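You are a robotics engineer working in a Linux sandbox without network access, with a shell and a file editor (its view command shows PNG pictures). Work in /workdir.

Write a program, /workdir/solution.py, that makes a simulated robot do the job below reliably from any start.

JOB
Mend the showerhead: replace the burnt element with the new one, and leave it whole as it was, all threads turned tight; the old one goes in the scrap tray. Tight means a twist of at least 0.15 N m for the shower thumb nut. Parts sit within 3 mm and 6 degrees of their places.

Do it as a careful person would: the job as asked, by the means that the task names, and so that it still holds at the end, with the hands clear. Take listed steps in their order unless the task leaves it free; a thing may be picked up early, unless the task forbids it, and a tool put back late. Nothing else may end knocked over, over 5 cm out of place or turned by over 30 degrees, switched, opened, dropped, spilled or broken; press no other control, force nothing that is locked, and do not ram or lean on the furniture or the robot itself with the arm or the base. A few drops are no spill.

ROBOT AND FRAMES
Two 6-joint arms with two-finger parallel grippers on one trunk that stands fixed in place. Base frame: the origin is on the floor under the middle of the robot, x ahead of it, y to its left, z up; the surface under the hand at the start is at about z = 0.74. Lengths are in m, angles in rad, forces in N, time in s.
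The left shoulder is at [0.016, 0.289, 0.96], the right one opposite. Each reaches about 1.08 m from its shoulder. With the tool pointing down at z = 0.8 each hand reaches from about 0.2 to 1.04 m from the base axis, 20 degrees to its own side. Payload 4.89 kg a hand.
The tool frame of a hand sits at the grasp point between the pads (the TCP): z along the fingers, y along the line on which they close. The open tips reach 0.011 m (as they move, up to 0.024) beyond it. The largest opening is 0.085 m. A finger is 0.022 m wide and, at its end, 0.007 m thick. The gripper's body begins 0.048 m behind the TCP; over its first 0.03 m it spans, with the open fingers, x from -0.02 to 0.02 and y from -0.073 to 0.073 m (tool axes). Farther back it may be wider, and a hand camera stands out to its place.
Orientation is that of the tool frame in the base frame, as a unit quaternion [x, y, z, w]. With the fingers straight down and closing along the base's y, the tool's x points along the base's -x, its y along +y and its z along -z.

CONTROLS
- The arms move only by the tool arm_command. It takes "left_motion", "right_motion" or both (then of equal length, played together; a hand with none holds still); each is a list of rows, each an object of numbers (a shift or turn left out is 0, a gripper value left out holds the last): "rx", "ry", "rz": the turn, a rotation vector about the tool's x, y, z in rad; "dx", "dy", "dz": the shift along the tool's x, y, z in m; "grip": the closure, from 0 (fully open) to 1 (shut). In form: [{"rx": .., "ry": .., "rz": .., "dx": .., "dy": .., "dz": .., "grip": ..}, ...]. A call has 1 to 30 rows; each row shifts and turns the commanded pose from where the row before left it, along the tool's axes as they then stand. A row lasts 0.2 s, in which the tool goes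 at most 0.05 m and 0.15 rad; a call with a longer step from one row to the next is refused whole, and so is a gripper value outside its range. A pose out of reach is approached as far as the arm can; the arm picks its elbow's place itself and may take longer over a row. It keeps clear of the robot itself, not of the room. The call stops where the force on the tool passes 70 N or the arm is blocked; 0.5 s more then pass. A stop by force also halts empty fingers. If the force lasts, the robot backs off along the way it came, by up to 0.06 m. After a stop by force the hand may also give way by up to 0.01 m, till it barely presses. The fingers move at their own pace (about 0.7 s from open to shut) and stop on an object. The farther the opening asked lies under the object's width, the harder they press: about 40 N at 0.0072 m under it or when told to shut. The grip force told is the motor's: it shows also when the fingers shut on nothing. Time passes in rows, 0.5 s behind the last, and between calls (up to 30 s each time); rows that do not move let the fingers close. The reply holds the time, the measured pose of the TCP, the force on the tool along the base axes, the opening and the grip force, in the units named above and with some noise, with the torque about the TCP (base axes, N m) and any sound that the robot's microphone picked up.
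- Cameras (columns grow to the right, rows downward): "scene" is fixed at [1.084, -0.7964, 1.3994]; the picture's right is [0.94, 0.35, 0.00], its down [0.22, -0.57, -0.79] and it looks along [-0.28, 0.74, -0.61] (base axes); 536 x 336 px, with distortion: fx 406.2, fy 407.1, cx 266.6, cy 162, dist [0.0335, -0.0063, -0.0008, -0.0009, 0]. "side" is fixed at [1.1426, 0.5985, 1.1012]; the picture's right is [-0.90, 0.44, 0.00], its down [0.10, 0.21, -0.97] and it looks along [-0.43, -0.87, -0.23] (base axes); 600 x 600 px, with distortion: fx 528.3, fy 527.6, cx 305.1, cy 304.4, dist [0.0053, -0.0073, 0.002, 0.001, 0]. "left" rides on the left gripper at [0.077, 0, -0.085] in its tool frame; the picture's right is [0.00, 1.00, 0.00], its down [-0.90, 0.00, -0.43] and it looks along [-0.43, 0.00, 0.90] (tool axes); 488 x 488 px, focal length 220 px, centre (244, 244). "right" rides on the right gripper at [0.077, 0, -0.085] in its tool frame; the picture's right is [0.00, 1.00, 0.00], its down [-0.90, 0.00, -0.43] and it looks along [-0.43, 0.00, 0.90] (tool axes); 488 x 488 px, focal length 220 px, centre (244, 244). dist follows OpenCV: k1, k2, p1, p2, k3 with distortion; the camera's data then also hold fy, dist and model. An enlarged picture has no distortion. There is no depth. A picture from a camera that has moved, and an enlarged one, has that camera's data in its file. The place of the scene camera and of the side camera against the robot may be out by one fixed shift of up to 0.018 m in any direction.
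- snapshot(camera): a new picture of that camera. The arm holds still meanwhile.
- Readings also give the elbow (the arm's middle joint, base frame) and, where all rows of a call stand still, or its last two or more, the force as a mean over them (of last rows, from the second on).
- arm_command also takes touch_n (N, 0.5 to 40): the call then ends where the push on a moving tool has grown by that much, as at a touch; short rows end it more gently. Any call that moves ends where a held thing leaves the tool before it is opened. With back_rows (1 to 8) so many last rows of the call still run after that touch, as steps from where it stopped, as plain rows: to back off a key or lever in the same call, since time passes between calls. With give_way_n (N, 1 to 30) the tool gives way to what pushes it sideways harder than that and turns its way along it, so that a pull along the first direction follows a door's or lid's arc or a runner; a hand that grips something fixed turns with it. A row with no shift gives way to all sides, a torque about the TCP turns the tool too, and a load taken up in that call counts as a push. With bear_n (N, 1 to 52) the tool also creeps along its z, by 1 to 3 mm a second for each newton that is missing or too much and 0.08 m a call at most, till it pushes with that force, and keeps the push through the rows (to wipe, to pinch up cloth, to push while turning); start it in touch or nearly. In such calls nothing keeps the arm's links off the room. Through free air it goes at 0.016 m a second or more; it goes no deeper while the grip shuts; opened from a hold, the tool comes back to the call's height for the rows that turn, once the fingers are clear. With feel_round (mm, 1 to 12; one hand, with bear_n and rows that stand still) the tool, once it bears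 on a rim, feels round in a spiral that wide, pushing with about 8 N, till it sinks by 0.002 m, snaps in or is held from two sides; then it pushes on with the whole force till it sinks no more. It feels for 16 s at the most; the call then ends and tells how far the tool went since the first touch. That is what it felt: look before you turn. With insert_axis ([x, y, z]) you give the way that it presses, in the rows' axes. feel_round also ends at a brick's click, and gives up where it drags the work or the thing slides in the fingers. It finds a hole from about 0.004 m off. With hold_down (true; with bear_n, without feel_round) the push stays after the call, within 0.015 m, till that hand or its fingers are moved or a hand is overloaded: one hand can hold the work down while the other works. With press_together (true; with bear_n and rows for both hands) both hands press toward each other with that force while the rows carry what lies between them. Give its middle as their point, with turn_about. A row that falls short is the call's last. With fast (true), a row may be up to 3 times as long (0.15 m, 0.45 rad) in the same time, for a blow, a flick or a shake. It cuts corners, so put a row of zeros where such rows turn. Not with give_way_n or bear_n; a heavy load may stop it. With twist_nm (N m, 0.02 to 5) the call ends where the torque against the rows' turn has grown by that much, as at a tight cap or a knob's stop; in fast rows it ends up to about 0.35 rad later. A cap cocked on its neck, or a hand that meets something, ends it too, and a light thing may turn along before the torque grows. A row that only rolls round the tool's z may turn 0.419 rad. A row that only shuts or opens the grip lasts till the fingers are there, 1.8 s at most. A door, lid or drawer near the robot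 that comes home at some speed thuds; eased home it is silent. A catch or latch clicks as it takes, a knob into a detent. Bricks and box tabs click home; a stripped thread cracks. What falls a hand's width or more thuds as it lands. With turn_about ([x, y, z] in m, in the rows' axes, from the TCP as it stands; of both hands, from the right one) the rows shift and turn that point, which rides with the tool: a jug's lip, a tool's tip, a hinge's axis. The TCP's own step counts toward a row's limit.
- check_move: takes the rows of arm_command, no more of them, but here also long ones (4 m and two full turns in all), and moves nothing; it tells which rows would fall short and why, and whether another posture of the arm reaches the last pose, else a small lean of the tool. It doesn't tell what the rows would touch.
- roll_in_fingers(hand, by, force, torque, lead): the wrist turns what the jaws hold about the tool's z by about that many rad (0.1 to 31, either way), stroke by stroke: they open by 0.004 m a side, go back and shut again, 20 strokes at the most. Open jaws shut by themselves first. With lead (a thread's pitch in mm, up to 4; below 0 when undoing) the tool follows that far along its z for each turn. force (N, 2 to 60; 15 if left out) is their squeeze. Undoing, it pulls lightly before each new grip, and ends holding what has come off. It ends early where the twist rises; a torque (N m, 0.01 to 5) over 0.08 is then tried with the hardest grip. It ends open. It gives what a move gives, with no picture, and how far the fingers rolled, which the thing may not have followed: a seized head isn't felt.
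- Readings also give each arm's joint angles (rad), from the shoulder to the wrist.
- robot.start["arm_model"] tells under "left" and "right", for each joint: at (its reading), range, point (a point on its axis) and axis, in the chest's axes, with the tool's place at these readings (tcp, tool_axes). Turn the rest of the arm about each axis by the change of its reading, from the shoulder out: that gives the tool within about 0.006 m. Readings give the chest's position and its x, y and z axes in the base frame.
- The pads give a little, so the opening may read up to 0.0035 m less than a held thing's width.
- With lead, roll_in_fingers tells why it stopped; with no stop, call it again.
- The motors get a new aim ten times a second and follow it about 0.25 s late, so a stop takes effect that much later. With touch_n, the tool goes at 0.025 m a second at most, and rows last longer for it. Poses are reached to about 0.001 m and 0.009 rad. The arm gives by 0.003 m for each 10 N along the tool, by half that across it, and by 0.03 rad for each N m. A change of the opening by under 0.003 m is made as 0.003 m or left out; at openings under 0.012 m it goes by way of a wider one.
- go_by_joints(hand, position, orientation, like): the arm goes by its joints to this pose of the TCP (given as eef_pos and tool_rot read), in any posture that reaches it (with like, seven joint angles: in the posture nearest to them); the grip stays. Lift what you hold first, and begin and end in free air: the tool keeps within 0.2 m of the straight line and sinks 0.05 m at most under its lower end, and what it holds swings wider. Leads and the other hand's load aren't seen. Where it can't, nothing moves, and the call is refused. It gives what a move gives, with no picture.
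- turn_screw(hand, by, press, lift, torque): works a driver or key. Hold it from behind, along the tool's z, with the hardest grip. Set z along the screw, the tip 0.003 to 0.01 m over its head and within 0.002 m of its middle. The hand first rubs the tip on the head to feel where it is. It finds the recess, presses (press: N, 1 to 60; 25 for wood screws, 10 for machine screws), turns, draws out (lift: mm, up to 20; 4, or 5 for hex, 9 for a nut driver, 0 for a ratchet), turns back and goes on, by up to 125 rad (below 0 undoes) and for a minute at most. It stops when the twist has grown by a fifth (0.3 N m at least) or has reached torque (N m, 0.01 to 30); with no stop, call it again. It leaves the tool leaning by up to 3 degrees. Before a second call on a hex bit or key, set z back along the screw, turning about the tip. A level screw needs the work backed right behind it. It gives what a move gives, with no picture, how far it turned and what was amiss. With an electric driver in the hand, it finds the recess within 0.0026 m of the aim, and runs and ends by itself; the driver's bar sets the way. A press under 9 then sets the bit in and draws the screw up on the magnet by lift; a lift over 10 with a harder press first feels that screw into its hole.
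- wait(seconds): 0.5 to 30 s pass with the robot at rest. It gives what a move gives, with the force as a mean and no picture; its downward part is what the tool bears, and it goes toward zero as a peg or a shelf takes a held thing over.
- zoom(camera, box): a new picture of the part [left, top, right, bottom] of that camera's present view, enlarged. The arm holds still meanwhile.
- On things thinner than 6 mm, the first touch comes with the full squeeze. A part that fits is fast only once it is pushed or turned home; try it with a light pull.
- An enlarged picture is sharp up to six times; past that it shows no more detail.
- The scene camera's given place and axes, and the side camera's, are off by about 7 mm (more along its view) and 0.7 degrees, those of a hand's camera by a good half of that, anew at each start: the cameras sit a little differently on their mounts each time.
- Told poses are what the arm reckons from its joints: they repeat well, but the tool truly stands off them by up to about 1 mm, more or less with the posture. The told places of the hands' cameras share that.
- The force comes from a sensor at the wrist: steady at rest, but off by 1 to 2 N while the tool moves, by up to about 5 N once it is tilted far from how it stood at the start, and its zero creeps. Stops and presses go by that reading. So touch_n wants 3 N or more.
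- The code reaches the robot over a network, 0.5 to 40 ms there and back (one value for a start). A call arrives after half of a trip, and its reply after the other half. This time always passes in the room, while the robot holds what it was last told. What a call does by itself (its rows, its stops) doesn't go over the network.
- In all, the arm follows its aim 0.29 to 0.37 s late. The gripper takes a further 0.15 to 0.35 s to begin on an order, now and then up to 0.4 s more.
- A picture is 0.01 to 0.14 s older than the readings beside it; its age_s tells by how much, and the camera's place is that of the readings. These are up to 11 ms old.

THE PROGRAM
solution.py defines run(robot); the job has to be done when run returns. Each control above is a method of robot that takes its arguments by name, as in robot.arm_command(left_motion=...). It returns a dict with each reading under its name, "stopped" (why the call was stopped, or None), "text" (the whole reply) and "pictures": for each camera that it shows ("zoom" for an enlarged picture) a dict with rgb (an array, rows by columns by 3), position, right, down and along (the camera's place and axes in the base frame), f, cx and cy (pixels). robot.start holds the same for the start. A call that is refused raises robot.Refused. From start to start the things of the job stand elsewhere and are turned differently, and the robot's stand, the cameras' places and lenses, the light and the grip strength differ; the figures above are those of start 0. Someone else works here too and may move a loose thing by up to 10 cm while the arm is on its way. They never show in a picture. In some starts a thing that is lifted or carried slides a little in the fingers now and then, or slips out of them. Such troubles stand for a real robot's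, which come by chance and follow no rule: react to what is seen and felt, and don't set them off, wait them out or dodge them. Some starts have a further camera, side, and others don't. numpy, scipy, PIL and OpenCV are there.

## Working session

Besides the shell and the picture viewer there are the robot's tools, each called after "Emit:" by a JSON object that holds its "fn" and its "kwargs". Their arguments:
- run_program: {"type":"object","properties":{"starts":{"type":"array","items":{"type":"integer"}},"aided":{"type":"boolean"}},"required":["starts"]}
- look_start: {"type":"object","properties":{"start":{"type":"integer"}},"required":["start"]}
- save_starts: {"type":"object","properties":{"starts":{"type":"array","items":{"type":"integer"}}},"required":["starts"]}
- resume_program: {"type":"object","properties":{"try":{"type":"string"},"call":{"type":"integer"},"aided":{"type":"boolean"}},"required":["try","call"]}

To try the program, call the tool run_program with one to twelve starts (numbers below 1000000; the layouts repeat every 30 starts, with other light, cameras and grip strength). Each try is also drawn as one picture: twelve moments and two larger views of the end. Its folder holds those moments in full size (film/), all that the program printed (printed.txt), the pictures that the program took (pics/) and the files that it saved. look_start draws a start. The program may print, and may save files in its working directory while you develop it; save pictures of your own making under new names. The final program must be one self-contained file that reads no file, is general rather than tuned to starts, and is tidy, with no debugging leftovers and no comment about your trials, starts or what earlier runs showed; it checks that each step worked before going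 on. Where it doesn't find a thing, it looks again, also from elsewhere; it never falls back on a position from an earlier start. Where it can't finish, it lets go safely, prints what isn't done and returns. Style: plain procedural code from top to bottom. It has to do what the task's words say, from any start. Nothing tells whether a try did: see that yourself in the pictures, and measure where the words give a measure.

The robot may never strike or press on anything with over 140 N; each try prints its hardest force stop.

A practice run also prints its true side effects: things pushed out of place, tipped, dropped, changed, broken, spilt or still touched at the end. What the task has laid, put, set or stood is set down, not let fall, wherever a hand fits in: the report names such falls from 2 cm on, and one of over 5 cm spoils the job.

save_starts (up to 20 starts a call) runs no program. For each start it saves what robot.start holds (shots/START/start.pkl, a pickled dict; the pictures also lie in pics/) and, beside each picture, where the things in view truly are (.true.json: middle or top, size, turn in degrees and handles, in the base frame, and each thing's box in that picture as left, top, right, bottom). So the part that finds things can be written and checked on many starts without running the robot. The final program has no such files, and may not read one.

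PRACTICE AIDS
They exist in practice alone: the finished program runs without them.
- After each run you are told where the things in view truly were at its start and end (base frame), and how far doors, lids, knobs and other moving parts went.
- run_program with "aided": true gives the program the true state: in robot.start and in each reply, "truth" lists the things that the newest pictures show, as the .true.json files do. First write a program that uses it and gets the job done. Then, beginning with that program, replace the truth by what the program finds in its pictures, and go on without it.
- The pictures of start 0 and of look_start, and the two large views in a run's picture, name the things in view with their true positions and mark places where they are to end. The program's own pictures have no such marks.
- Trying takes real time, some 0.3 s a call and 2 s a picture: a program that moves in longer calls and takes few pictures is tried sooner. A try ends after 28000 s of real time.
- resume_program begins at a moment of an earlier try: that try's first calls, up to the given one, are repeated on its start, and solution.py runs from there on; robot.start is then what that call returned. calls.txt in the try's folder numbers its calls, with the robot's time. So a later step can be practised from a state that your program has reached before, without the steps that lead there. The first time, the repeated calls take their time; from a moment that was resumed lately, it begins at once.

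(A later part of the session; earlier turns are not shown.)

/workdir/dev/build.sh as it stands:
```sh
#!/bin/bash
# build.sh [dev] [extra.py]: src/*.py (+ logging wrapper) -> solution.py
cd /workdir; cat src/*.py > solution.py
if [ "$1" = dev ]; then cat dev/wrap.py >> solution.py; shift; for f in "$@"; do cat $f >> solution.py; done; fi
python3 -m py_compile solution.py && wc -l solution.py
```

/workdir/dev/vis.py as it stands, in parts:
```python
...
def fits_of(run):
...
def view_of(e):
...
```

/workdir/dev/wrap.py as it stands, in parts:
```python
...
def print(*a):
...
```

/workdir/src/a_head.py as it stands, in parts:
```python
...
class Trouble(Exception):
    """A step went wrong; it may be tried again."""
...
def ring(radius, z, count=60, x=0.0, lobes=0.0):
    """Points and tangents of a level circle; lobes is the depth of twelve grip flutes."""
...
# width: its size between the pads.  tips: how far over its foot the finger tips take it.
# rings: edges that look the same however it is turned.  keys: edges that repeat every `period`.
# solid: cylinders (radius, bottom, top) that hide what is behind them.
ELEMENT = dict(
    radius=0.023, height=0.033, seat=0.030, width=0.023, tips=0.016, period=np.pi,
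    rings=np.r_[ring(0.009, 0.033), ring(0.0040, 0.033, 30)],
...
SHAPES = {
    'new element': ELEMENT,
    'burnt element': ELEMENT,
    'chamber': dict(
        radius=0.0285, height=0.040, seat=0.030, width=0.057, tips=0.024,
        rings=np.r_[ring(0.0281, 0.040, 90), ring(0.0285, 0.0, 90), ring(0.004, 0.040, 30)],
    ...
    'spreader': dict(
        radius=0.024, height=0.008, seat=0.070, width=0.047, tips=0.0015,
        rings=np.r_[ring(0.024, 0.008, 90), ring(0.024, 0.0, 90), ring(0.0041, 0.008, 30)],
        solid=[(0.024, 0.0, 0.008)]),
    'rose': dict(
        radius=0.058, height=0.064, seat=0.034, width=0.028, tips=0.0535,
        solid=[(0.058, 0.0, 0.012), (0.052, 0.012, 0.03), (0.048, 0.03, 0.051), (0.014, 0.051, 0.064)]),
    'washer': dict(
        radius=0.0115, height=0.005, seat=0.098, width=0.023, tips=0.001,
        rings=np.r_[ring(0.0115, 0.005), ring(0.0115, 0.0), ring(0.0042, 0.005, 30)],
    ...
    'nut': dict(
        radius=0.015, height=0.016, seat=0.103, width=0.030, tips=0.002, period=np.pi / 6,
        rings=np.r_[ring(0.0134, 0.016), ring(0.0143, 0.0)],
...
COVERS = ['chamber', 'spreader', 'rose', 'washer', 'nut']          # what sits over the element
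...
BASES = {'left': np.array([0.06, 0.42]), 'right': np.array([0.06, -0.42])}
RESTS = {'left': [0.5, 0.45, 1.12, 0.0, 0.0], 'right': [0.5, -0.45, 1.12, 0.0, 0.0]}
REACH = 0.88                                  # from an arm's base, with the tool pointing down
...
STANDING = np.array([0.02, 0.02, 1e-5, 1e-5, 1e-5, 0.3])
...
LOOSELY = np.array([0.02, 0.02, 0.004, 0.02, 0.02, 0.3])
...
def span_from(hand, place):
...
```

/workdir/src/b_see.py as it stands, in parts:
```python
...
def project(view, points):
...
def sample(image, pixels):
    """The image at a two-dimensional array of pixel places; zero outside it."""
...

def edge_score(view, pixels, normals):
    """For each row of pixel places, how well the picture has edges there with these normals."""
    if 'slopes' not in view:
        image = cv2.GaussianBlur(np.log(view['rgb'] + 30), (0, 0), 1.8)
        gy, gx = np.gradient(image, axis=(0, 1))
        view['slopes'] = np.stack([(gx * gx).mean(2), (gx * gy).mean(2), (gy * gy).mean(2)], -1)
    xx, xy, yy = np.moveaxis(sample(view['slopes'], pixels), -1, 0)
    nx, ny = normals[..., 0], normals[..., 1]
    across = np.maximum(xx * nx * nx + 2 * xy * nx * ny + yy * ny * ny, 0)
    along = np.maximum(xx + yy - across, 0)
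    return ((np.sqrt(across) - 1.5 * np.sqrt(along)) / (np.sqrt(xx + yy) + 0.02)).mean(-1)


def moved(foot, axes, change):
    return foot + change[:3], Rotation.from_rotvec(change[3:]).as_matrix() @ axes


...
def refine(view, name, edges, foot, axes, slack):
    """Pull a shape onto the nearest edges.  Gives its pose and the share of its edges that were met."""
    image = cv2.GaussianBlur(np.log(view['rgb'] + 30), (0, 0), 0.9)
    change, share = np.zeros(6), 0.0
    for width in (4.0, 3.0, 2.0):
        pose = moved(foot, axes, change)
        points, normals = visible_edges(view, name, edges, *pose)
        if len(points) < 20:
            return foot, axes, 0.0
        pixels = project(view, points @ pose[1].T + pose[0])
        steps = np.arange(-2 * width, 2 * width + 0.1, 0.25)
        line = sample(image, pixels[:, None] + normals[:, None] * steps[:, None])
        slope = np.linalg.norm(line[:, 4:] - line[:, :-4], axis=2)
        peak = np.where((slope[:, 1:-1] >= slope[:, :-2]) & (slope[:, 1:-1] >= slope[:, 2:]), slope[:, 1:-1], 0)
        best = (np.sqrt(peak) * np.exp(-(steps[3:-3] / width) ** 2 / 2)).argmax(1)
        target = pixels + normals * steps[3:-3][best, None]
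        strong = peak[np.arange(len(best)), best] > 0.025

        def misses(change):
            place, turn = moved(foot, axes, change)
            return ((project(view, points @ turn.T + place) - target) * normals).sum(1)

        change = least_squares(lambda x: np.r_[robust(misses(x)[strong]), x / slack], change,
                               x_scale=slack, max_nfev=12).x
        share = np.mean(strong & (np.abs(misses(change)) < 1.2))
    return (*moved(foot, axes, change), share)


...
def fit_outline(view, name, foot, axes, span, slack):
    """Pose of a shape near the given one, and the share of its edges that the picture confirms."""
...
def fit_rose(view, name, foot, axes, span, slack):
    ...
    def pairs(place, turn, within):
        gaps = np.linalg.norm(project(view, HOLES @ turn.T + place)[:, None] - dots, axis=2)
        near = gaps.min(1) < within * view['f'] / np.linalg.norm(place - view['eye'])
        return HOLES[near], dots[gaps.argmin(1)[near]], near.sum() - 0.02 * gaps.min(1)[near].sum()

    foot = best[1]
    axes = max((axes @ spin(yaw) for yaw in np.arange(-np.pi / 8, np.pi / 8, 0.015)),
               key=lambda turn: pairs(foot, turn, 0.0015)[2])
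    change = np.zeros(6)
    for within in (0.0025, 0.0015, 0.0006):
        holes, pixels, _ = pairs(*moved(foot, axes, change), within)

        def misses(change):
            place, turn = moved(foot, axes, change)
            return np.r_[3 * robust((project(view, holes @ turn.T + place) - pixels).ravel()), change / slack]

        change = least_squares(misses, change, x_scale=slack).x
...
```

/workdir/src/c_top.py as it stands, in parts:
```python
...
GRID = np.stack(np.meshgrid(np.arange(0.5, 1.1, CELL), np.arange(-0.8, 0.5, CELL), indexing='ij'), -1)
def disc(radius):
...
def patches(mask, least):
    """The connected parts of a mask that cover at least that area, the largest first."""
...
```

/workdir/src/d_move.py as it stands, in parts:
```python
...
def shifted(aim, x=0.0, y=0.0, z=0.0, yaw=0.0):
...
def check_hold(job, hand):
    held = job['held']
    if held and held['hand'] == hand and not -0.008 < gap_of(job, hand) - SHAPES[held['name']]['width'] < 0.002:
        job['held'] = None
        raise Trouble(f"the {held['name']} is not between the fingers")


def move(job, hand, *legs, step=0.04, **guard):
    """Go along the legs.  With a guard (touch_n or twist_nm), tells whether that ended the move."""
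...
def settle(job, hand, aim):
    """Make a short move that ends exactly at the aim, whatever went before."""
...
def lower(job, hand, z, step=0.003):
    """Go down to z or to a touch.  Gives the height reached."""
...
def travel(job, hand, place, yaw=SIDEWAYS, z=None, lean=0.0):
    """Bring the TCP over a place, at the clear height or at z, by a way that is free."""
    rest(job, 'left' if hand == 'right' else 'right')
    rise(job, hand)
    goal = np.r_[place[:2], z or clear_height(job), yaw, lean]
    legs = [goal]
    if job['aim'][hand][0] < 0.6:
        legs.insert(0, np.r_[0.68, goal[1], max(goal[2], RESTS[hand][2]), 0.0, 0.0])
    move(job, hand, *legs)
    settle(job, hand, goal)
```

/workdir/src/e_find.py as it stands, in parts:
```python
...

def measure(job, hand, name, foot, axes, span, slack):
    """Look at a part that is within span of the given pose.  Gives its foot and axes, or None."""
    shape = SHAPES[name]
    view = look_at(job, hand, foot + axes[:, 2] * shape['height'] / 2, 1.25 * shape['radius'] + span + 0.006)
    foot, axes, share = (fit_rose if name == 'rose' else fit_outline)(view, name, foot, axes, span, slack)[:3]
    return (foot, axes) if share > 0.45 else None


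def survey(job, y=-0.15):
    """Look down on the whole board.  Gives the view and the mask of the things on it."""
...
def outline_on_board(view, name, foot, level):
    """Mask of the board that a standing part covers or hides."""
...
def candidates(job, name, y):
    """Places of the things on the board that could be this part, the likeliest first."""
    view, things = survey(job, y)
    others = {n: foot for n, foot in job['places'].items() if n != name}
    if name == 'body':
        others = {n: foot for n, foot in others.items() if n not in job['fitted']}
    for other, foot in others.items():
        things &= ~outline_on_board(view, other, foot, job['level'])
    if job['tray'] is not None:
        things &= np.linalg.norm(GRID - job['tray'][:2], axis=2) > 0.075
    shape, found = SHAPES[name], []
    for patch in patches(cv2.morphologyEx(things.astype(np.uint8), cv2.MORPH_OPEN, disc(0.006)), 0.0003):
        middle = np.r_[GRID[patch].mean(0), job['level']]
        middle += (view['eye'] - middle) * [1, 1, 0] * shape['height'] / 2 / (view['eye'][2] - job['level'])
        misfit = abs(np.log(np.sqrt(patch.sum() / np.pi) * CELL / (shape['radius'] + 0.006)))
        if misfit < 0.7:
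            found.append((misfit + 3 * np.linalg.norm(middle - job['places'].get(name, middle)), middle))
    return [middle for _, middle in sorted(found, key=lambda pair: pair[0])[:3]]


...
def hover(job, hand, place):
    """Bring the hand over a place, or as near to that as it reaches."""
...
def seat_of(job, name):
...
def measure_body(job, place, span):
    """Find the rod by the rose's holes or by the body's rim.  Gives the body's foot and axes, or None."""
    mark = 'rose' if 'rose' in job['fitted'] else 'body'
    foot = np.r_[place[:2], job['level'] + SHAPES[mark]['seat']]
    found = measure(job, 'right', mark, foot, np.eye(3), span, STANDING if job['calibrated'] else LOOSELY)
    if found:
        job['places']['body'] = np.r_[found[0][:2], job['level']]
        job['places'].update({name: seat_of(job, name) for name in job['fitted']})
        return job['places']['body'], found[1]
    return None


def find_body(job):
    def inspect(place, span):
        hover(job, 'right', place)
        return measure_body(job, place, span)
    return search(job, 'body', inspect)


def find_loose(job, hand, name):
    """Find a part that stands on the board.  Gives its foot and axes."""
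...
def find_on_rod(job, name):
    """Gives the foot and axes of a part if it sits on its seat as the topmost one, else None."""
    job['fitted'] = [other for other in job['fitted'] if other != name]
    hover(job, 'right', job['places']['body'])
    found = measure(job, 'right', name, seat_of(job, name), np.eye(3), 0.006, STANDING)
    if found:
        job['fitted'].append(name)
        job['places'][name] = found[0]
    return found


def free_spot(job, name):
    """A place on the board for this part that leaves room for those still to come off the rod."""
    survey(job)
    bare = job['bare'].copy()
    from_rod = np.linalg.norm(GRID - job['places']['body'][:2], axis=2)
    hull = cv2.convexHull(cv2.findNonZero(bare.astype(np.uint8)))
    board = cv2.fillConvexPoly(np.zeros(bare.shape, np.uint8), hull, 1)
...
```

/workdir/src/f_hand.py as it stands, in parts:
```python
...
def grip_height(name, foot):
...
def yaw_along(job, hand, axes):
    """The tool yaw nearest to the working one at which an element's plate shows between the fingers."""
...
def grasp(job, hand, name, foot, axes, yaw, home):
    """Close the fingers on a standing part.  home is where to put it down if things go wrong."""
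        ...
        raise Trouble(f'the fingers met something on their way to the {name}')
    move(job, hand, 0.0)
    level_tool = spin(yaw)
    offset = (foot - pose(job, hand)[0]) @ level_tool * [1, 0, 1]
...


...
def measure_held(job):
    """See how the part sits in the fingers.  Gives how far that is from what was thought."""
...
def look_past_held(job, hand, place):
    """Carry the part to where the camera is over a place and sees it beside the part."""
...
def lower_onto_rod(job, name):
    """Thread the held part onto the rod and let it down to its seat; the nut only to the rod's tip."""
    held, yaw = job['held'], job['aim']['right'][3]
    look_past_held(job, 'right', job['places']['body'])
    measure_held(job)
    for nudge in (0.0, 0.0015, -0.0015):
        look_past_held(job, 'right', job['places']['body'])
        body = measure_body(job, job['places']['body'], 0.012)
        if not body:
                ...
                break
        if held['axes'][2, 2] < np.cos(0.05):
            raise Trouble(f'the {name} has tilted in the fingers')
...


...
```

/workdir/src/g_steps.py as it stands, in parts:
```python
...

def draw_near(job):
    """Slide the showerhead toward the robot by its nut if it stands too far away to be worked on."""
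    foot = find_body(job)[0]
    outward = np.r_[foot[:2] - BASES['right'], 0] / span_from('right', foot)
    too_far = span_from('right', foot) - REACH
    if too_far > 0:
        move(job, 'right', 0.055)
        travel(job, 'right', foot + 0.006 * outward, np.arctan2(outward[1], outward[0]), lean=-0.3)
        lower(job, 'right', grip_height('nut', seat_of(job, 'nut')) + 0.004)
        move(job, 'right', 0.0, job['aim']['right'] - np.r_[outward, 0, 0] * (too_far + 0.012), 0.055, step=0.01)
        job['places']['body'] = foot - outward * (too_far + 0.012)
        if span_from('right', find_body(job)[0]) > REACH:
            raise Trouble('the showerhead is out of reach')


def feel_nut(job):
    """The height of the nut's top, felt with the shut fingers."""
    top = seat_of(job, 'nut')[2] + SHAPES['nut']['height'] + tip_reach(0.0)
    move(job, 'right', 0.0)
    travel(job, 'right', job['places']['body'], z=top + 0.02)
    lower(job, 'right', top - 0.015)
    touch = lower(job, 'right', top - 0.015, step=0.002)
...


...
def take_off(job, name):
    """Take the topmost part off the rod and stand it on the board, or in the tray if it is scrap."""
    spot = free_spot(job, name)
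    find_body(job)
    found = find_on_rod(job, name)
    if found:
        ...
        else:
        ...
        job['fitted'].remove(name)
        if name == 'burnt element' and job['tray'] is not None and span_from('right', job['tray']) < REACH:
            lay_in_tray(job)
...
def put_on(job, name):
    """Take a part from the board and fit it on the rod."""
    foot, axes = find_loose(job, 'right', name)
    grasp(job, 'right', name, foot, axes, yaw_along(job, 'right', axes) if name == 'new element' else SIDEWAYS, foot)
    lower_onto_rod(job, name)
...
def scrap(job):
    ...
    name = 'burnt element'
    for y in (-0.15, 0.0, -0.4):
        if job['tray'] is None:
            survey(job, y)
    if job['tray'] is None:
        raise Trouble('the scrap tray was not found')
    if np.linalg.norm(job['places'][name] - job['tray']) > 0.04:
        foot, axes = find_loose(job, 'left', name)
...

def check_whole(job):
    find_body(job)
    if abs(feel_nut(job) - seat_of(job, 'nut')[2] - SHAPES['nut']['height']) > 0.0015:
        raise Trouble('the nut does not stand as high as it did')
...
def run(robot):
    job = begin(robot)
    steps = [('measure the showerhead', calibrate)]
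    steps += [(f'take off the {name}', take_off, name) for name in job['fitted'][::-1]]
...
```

View /workdir/m.png

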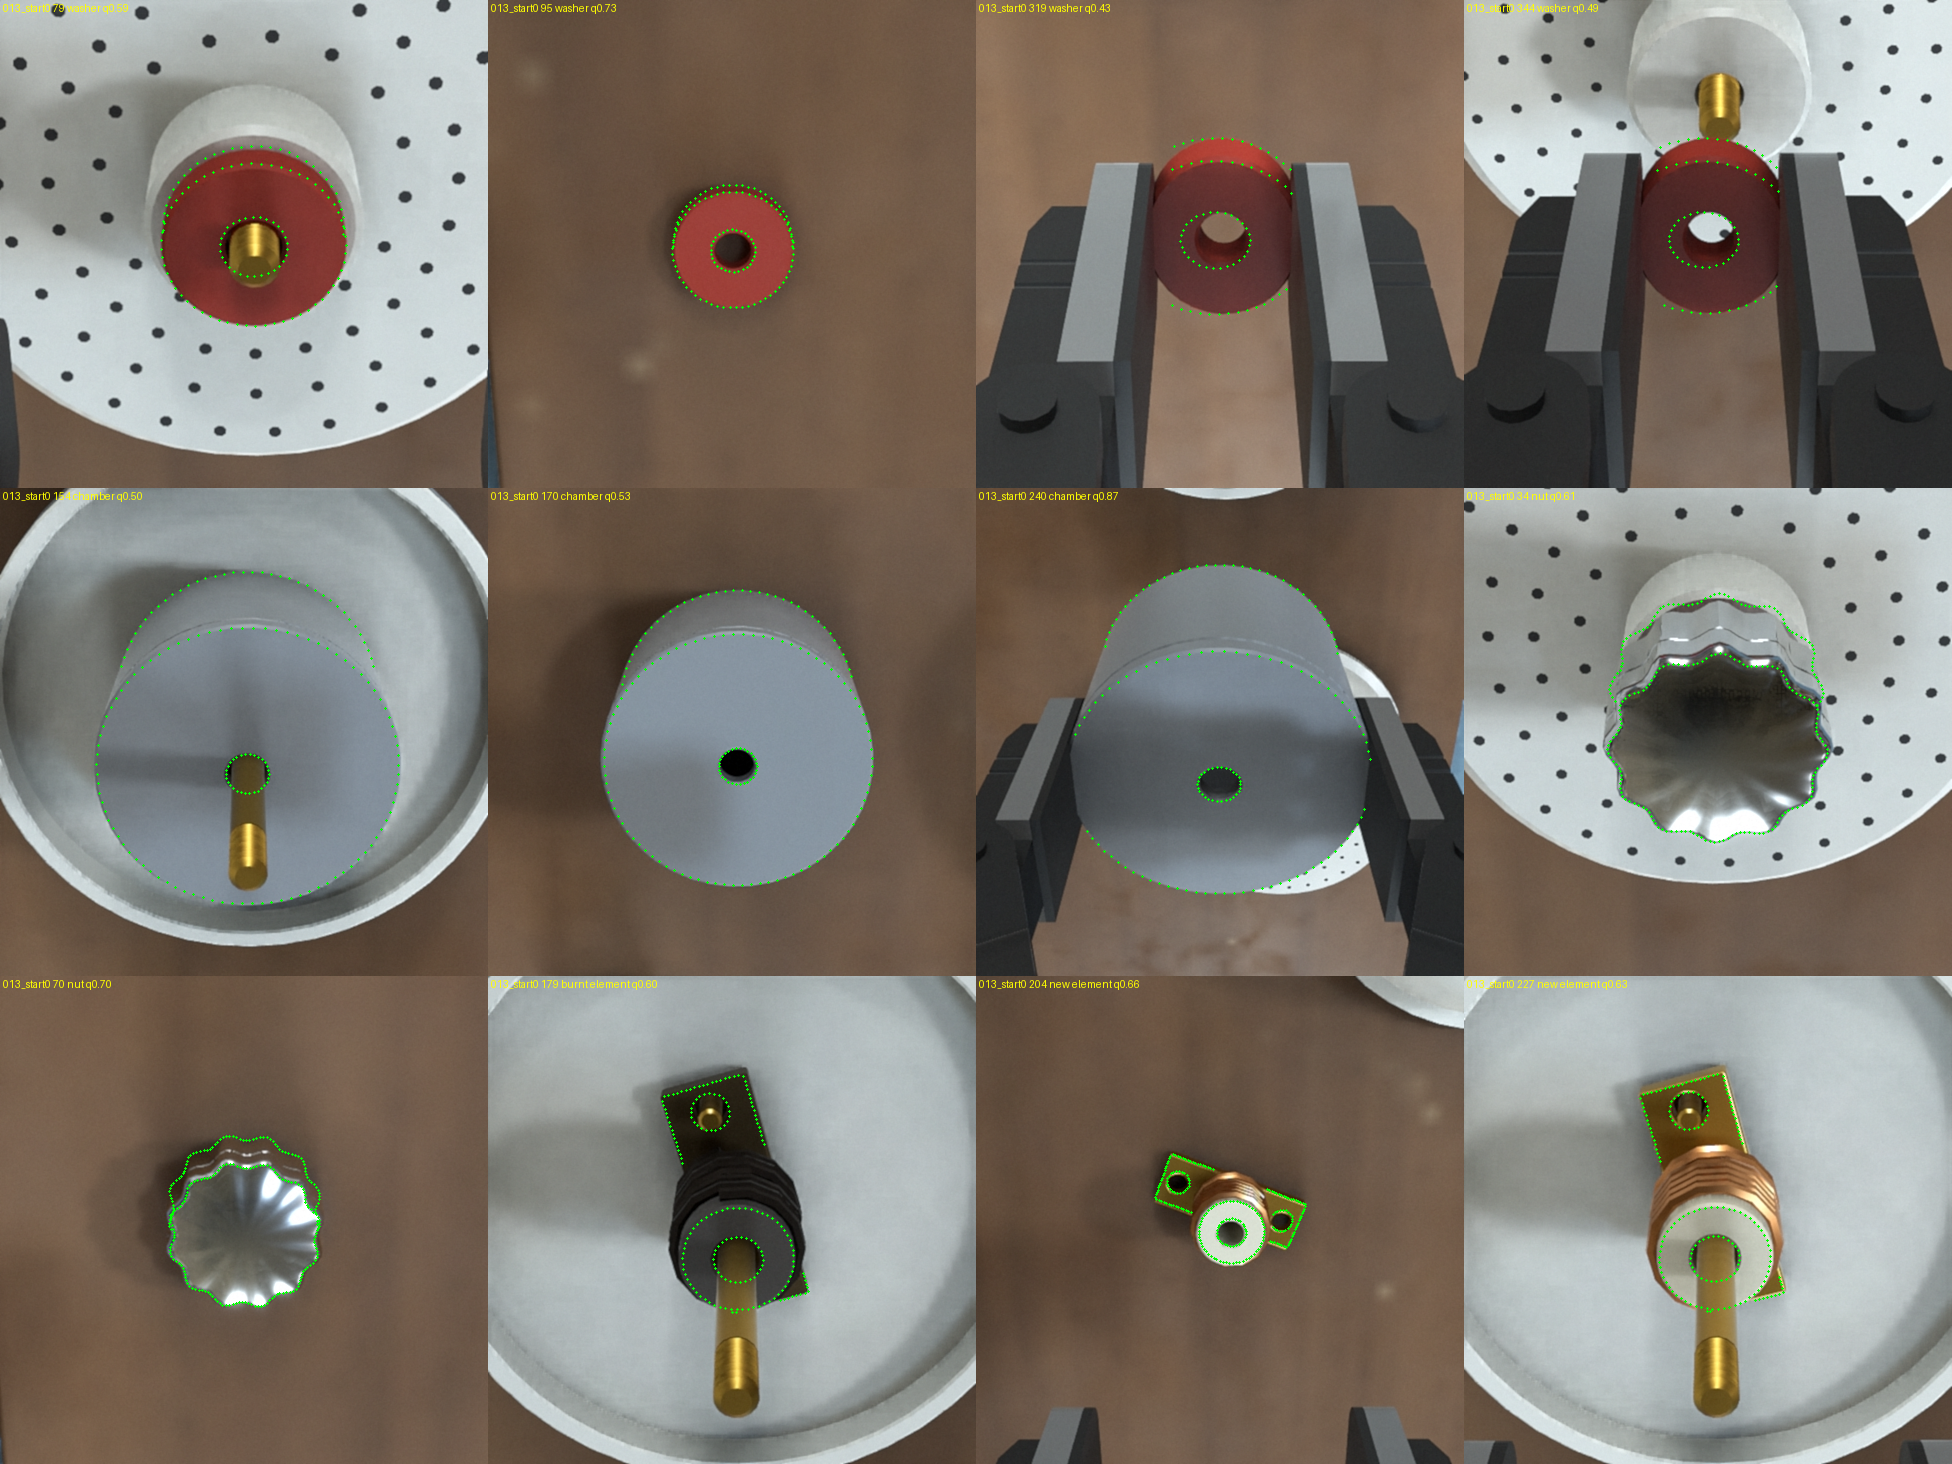

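View /workdir/runs/013_start12/film.png

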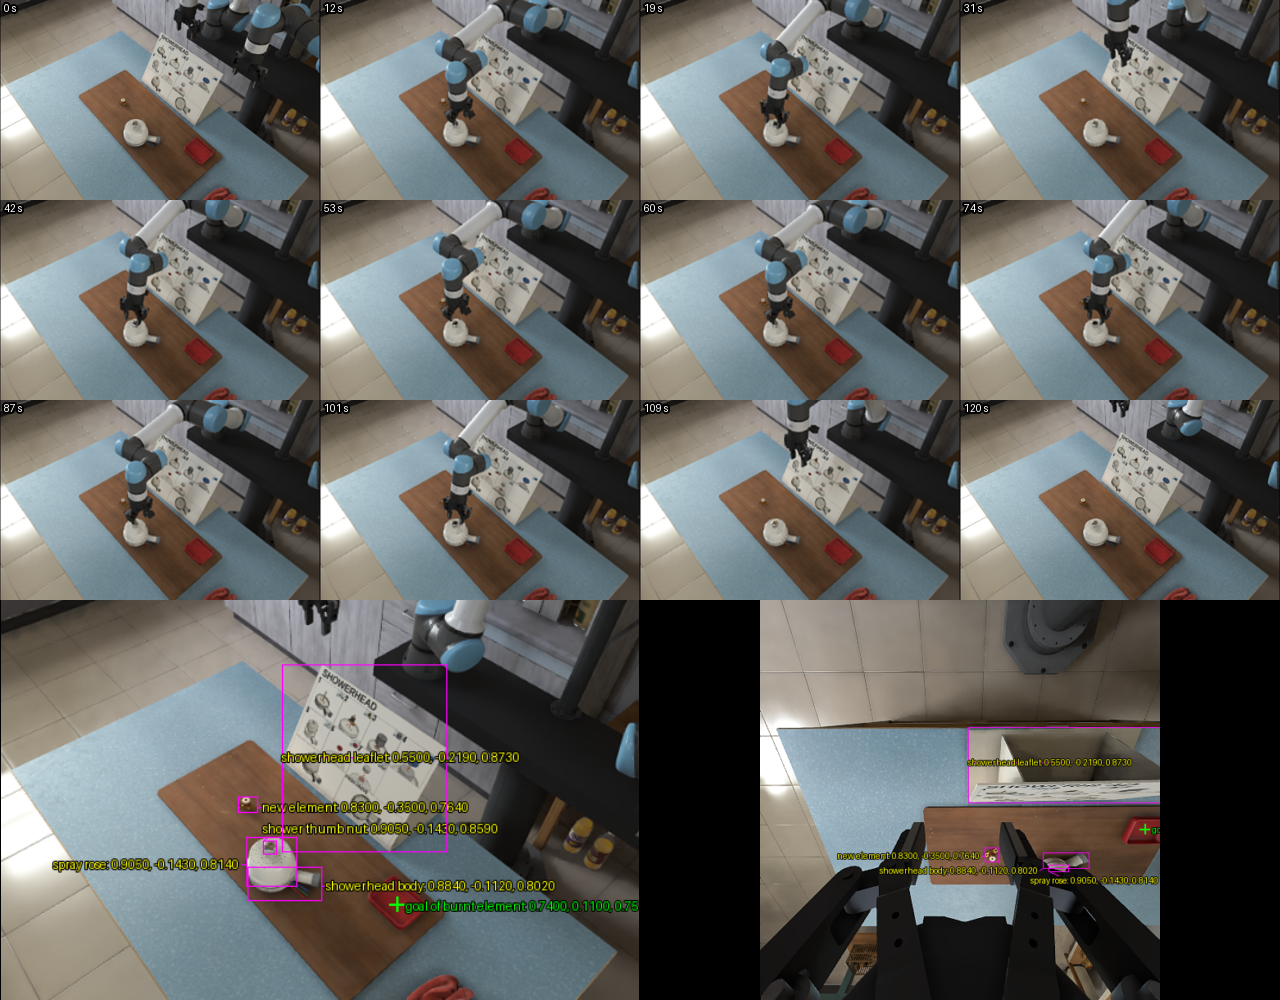

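```bash
cd /workdir && python3 - <<'E'
p='src/b_see.py'; s=open(p).read()
old=s[s.index("def edge_score"):s.index("def moved")]
new='''def edge_strength(view, pixels, normals):
    """How steeply the picture changes across and along these normals at these pixel places."""
    if 'slopes' not in view:
        image = cv2.GaussianBlur(np.log(view['rgb'] + 30), (0, 0), 1.8)
        gy, gx = np.gradient(image, axis=(0, 1))
        view['slopes'] = np.stack([(gx * gx).mean(2), (gx * gy).mean(2), (gy * gy).mean(2)], -1)
    xx, xy, yy = np.moveaxis(sample(view['slopes'], pixels), -1, 0)
    nx, ny = normals[..., 0], normals[..., 1]
    across = np.maximum(xx * nx * nx + 2 * xy * nx * ny + yy * ny * ny, 0)
    return np.sqrt(across), np.sqrt(np.maximum(xx + yy - across, 0))


def edge_score(view, pixels, normals):
    """For each row of pixel places, how well the picture has edges there with these normals."""
    across, along = edge_strength(view, pixels, normals)
    return ((across - 1.5 * along) / (np.hypot(across, along) + 0.02)).mean(-1)


'''
s=s.replace(old,new)
s=s.replace('''        share = np.mean(strong & (np.abs(misses(change)) < 1.2))
    return (*moved(foot, axes, change), share)''','''    across, along = edge_strength(view, target[None], normals)
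    near = np.abs(misses(change)) < 0.0004 * view['f'] / np.linalg.norm(foot - view['eye'])
    return (*moved(foot, axes, change), np.mean(strong & near & (across > 2.5 * along)))''')
s=s.replace("change, share = np.zeros(6), 0.0","change = np.zeros(6)")
open(p,'w').write(s)
E
cat > dev/t6.py <<'E'
from vis import *
import collections
NAMES={'body': 'showerhead body', 'new element': 'new element', 'burnt element': 'burnt element', 'chamber': 'heating chamber','spreader': 'water spreader', 'rose': 'spray rose', 'washer': 'red sealing washer', 'nut': 'shower thumb nut'}
good=collections.defaultdict(list); bad=collections.defaultdict(list)
for run in sys.argv[1:]:
    for e in fits_of(run):
        for f in e['fits']:
            if f['name']=='rose': continue
            v=view_of(e); p,a,q=fit_outline(v,f['name'],*f['guess'],f['span'],f['slack'])
            t=e['truth'].get(NAMES[f['name']]); ok=f['name']=='body' or (t and np.linalg.norm(p[:2]-t['centre'][:2])<0.004)
            held=f['slack'][3]>0.05
            (good if ok else bad)[f['name']+(' held' if held else ' rod' if p[2]>0.76 else '')].append(round(q,2))
            if not held and f['span']>0.01 and f['name']!='body':
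                for o in ('new element','chamber','spreader','washer','nut'):
                    if SHAPES[o] is not SHAPES[f['name']]: bad[o+' on other'].append(round(fit_outline(v,o,*f['guess'],f['span'],f['slack'])[2],2))
for k in sorted(good): print('good',k,*sorted(good[k]))
for k in sorted(bad): print('bad',k,*sorted(bad[k])[-8:])
E
python3 dev/t6.py 013_start0 013_start2
```

```text
good body 0.67 0.69 0.69 0.7 0.71 0.71 0.72 0.72 0.72 0.73 0.73 0.76 0.82 0.84
good burnt element 0.72
good burnt element rod 0.62 0.64
good chamber 0.67 0.72 0.75 0.78
good chamber held 0.75 0.83 0.83 0.85
good chamber rod 0.67 0.72 0.72 0.77
good new element 0.63 0.64
good new element held 0.84 0.87 0.87 0.87
good new element rod 0.61 0.66
good nut 0.63 0.63
good nut rod 0.6 0.62
good spreader 0.83 0.85 0.89 0.9
good spreader held 0.82 0.82 0.87 0.87 0.87
good spreader rod 0.94 0.94 0.94 0.94
good washer 0.8 0.8 0.81 0.81 0.85 0.88 0.88 0.89 0.91 0.93
good washer held 0.43 0.46 0.5 0.51 0.51 0.51 0.51 0.53 0.54 0.56 0.56 0.56 0.57 0.57 0.57 0.57 0.58 0.6 0.61 0.61 0.62 0.64
good washer rod 0.88 0.89
bad chamber on other 0.18 0.18 0.2 0.21 0.22 0.24 0.25 0.29
bad new element 0.23 0.23 0.24 0.26 0.27 0.29 0.3
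bad new element on other 0.2 0.2 0.2 0.25 0.26 0.27 0.27 0.28
bad nut on other 0.28 0.28 0.28 0.28 0.28 0.29 0.29 0.3
bad spreader on other 0.23 0.24 0.25 0.25 0.25 0.25 0.3 0.33
bad washer on other 0.28 0.28 0.28 0.31 0.31 0.55 0.64 0.74
```

```bash
cd /workdir && python3 - <<'E'
def sub(p,a,b,n=1):
    s=open(p).read(); assert s.count(a)>=1,(p,a); open(p,'w').write(s.replace(a,b) if n==0 else s.replace(a,b,n))
A='src/a_head.py'
sub(A,"# rings: edges","# play: how far it may tilt and still slide down the rod.  squeeze: the opening asked, if not shut.\n# rings: edges")
sub(A,"width=0.023, tips=0.016, period","width=0.023, tips=0.016, play=0.05, period")
sub(A,"tips=0.024,","tips=0.024, play=0.06,")
sub(A,"tips=0.0015,\n","tips=0.0015, play=0.1,\n")
sub(A,"tips=0.0535,","tips=0.0535, play=0.04,")
sub(A,"tips=0.001,","tips=0.001, play=0.15, squeeze=0.0205,")
sub(A,"tips=0.002, period","tips=0.002, play=0.05, period")
D='src/d_move.py'
sub(D,'''    legs = [goal]
    if job['aim'][hand][0] < 0.6:
        legs.insert(0, np.r_[0.68, goal[1], max(goal[2], RESTS[hand][2]), 0.0, 0.0])
    move(job, hand, *legs)
    settle(job, hand, goal)
''','''    if job['aim'][hand][0] < 0.6:
        move(job, hand, np.r_[0.68, goal[1], RESTS[hand][2:]], goal)
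    elif np.abs(goal - job['aim'][hand]).max() > 0.01:
        move(job, hand, goal)
    settle(job, hand, goal)
''')
F='src/e_find.py'
sub(F,'''    foot, axes, share = (fit_rose if name == 'rose' else fit_outline)(view, name, foot, axes, span, slack)[:3]
    return (foot, axes) if share > 0.45 else None
''','''    foot, axes, share = (fit_rose if name == 'rose' else fit_outline)(view, name, foot, axes, span, slack)[:3]
    on_board = foot[2] < job['level'] + 0.01
    return (foot, axes) if share > 0.45 and (not on_board or colour_fits(view, name, foot, axes)) else None
''')
sub(F,'''def measure(job''','''def colour_fits(view, name, foot, axes):
    """Tell apart parts on the board that have like outlines, by the colour of their tops."""
    top = ring(0.0068, SHAPES[name]['height'], 24)[:, :3] @ axes.T + foot
    red, green, _ = np.median(sample(view['rgb'], project(view, top)[None])[0], 0)
    bright = green > 1.3 * np.median(view['rgb'][..., 1])
    return {'washer': red > 1.6 * green, 'new element': bright, 'burnt element': not bright}.get(name, True)


def measure(job''')
sub(F,'''    for other, foot in others.items():
        things &= ~outline_on_board(view, other, foot, job['level'])
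    if job['tray'] is not None:
        things &= np.linalg.norm(GRID - job['tray'][:2], axis=2) > 0.075
    shape, found = SHAPES[name], []
    for patch in patches(cv2.morphologyEx(things.astype(np.uint8), cv2.MORPH_OPEN, disc(0.006)), 0.0003):
''','''    known = np.zeros_like(things)
    for other, foot in others.items():
        known |= outline_on_board(view, other, foot, job['level'])
    if job['tray'] is not None:
        known |= np.linalg.norm(GRID - job['tray'][:2], axis=2) < 0.075
    near_known = cv2.dilate(known.astype(np.uint8), disc(0.004)) > 0
    shape, found = SHAPES[name], []
    for patch in patches(cv2.morphologyEx((things & ~known).astype(np.uint8), cv2.MORPH_OPEN, disc(0.006)), 0.0003):
''')
sub(F,'''            found.append((misfit + 3 * np.linalg.norm(middle - job['places'].get(name, middle)), middle))''',
'''            found.append((misfit + near_known[patch].any(), middle))''')
sub(F,'''    mark = 'rose' if 'rose' in job['fitted'] else 'body'
    foot = np.r_[place[:2], job['level'] + SHAPES[mark]['seat']]
    found = measure(job, 'right', mark, foot, np.eye(3), span, STANDING if job['calibrated'] else LOOSELY)
    if found:
        job['places']['body'] = np.r_[found[0][:2], job['level']]
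        job['places'].update({name: seat_of(job, name) for name in job['fitted']})
        return job['places']['body'], found[1]
    return None
''','''    for mark in ('rose', 'body') if 'rose' in job['fitted'] else ('body', 'rose'):
        foot = np.r_[place[:2], job['level'] + SHAPES[mark]['seat']]
        found = measure(job, 'right', mark, foot, np.eye(3), span, STANDING if job['calibrated'] else LOOSELY)
        if found:
            job['places']['body'] = np.r_[found[0][:2], job['level']]
            job['places'].update({name: seat_of(job, name) for name in job['fitted']})
            return job['places']['body'], found[1]
    return None
''')
sub(F,'''    job['fitted'] = [other for other in job['fitted'] if other != name]
    hover(job, 'right', job['places']['body'])
    found = measure(job, 'right', name, seat_of(job, name), np.eye(3), 0.006, STANDING)
    if found:
        job['fitted'].append(name)
        job['places'][name] = found[0]
    return found
''','''    find_body(job)
    found = measure(job, 'right', name, seat_of(job, name), np.eye(3), 0.004, STANDING)
    job['fitted'] = [other for other in job['fitted'] if other != name]
    if found:
        job['fitted'].append(name)
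        job['places'][name] = found[0]
    return found
''')
sub(F,'''def free_spot''','''def find_tray(job):
    for y in (0.0, -0.15, -0.4):
        if job['tray'] is None:
            survey(job, y)
    if job['tray'] is None:
        raise Trouble('the scrap tray was not found')


def free_spot''')
H='src/f_hand.py'
sub(H,"    move(job, hand, 0.0)\n    level_tool","    move(job, hand, SHAPES[name].get('squeeze', 0.0))\n    job['places'].pop(name, None)\n    level_tool")
sub(H,'''    held, yaw = job['held'], job['aim']['right'][3]
    look_past_held(job, 'right', job['places']['body'])
    measure_held(job)
    for nudge in (0.0, 0.0015, -0.0015):
        look_past_held(job, 'right', job['places']['body'])
''','''    held = job['held']
    for nudge in (0.0, 0.0015, -0.0015):
        look_past_held(job, 'right', job['places']['body'])
        measure_held(job)
''')
sub(H,"np.cos(0.05)","np.cos(SHAPES[name]['play'])")
G='src/g_steps.py'
s=open(G).read()
old=s[s.index("def draw_near"):s.index("def feel_nut")]
sub(G,old,'''def draw_near(job):
    """Lift the showerhead a little toward the robot, by its nut, if it stands too far away to be worked on."""
    foot = find_body(job)[0]
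    inward = np.r_[BASES['right'] - foot[:2], 0] / span_from('right', foot)
    too_far = span_from('right', foot) - REACH
    if too_far > 0:
        way = inward * (too_far + 0.012)
        move(job, 'right', 0.055)
        travel(job, 'right', foot + 0.005 * inward, np.arctan2(-inward[1], -inward[0]), lean=-0.3)
        z = lower(job, 'right', grip_height('nut', seat_of(job, 'nut')) + 0.003)
        lifted = shifted(job['aim']['right'], z=0.008)
        move(job, 'right', 0.0)
        move(job, 'right', lifted, shifted(lifted, *way), step=0.005)
        lower(job, 'right', z - 0.002, step=0.002)
        move(job, 'right', 0.055)
        job['places']['body'] = foot + way
        if span_from('right', find_body(job)[0]) > REACH:
            raise Trouble('the showerhead is out of reach')


''')
sub(G,'''    spot = free_spot(job, name)
    find_body(job)
''','''    spot = free_spot(job, name)
''')
sub(G,'''        if name == 'burnt element' and job['tray'] is not None and span_from''','''        if name == 'burnt element' and span_from''')
sub(G,'''    for y in (-0.15, 0.0, -0.4):
        if job['tray'] is None:
            survey(job, y)
    if job['tray'] is None:
        raise Trouble('the scrap tray was not found')
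''','')
sub(G,"steps = [('measure the showerhead', calibrate)]","steps = [('measure the showerhead', calibrate), ('find the scrap tray', find_tray)]")
sub(G,'''    foot, axes = find_loose(job, 'right', name)
    grasp(job, 'right', name, foot, axes, yaw_along(job, 'right', axes) if''','''    if name in COVERS and name not in job['places'] and find_on_rod(job, name):
        return
    foot, axes = find_loose(job, 'right', name)
    grasp(job, 'right', name, foot, axes, yaw_along(job, 'right', axes) if''')
sub(G,'''def check_whole(job):
    find_body(job)
''','''def check_whole(job):
''')
E
dev/build.sh dev
```

```text
1075 solution.py
```

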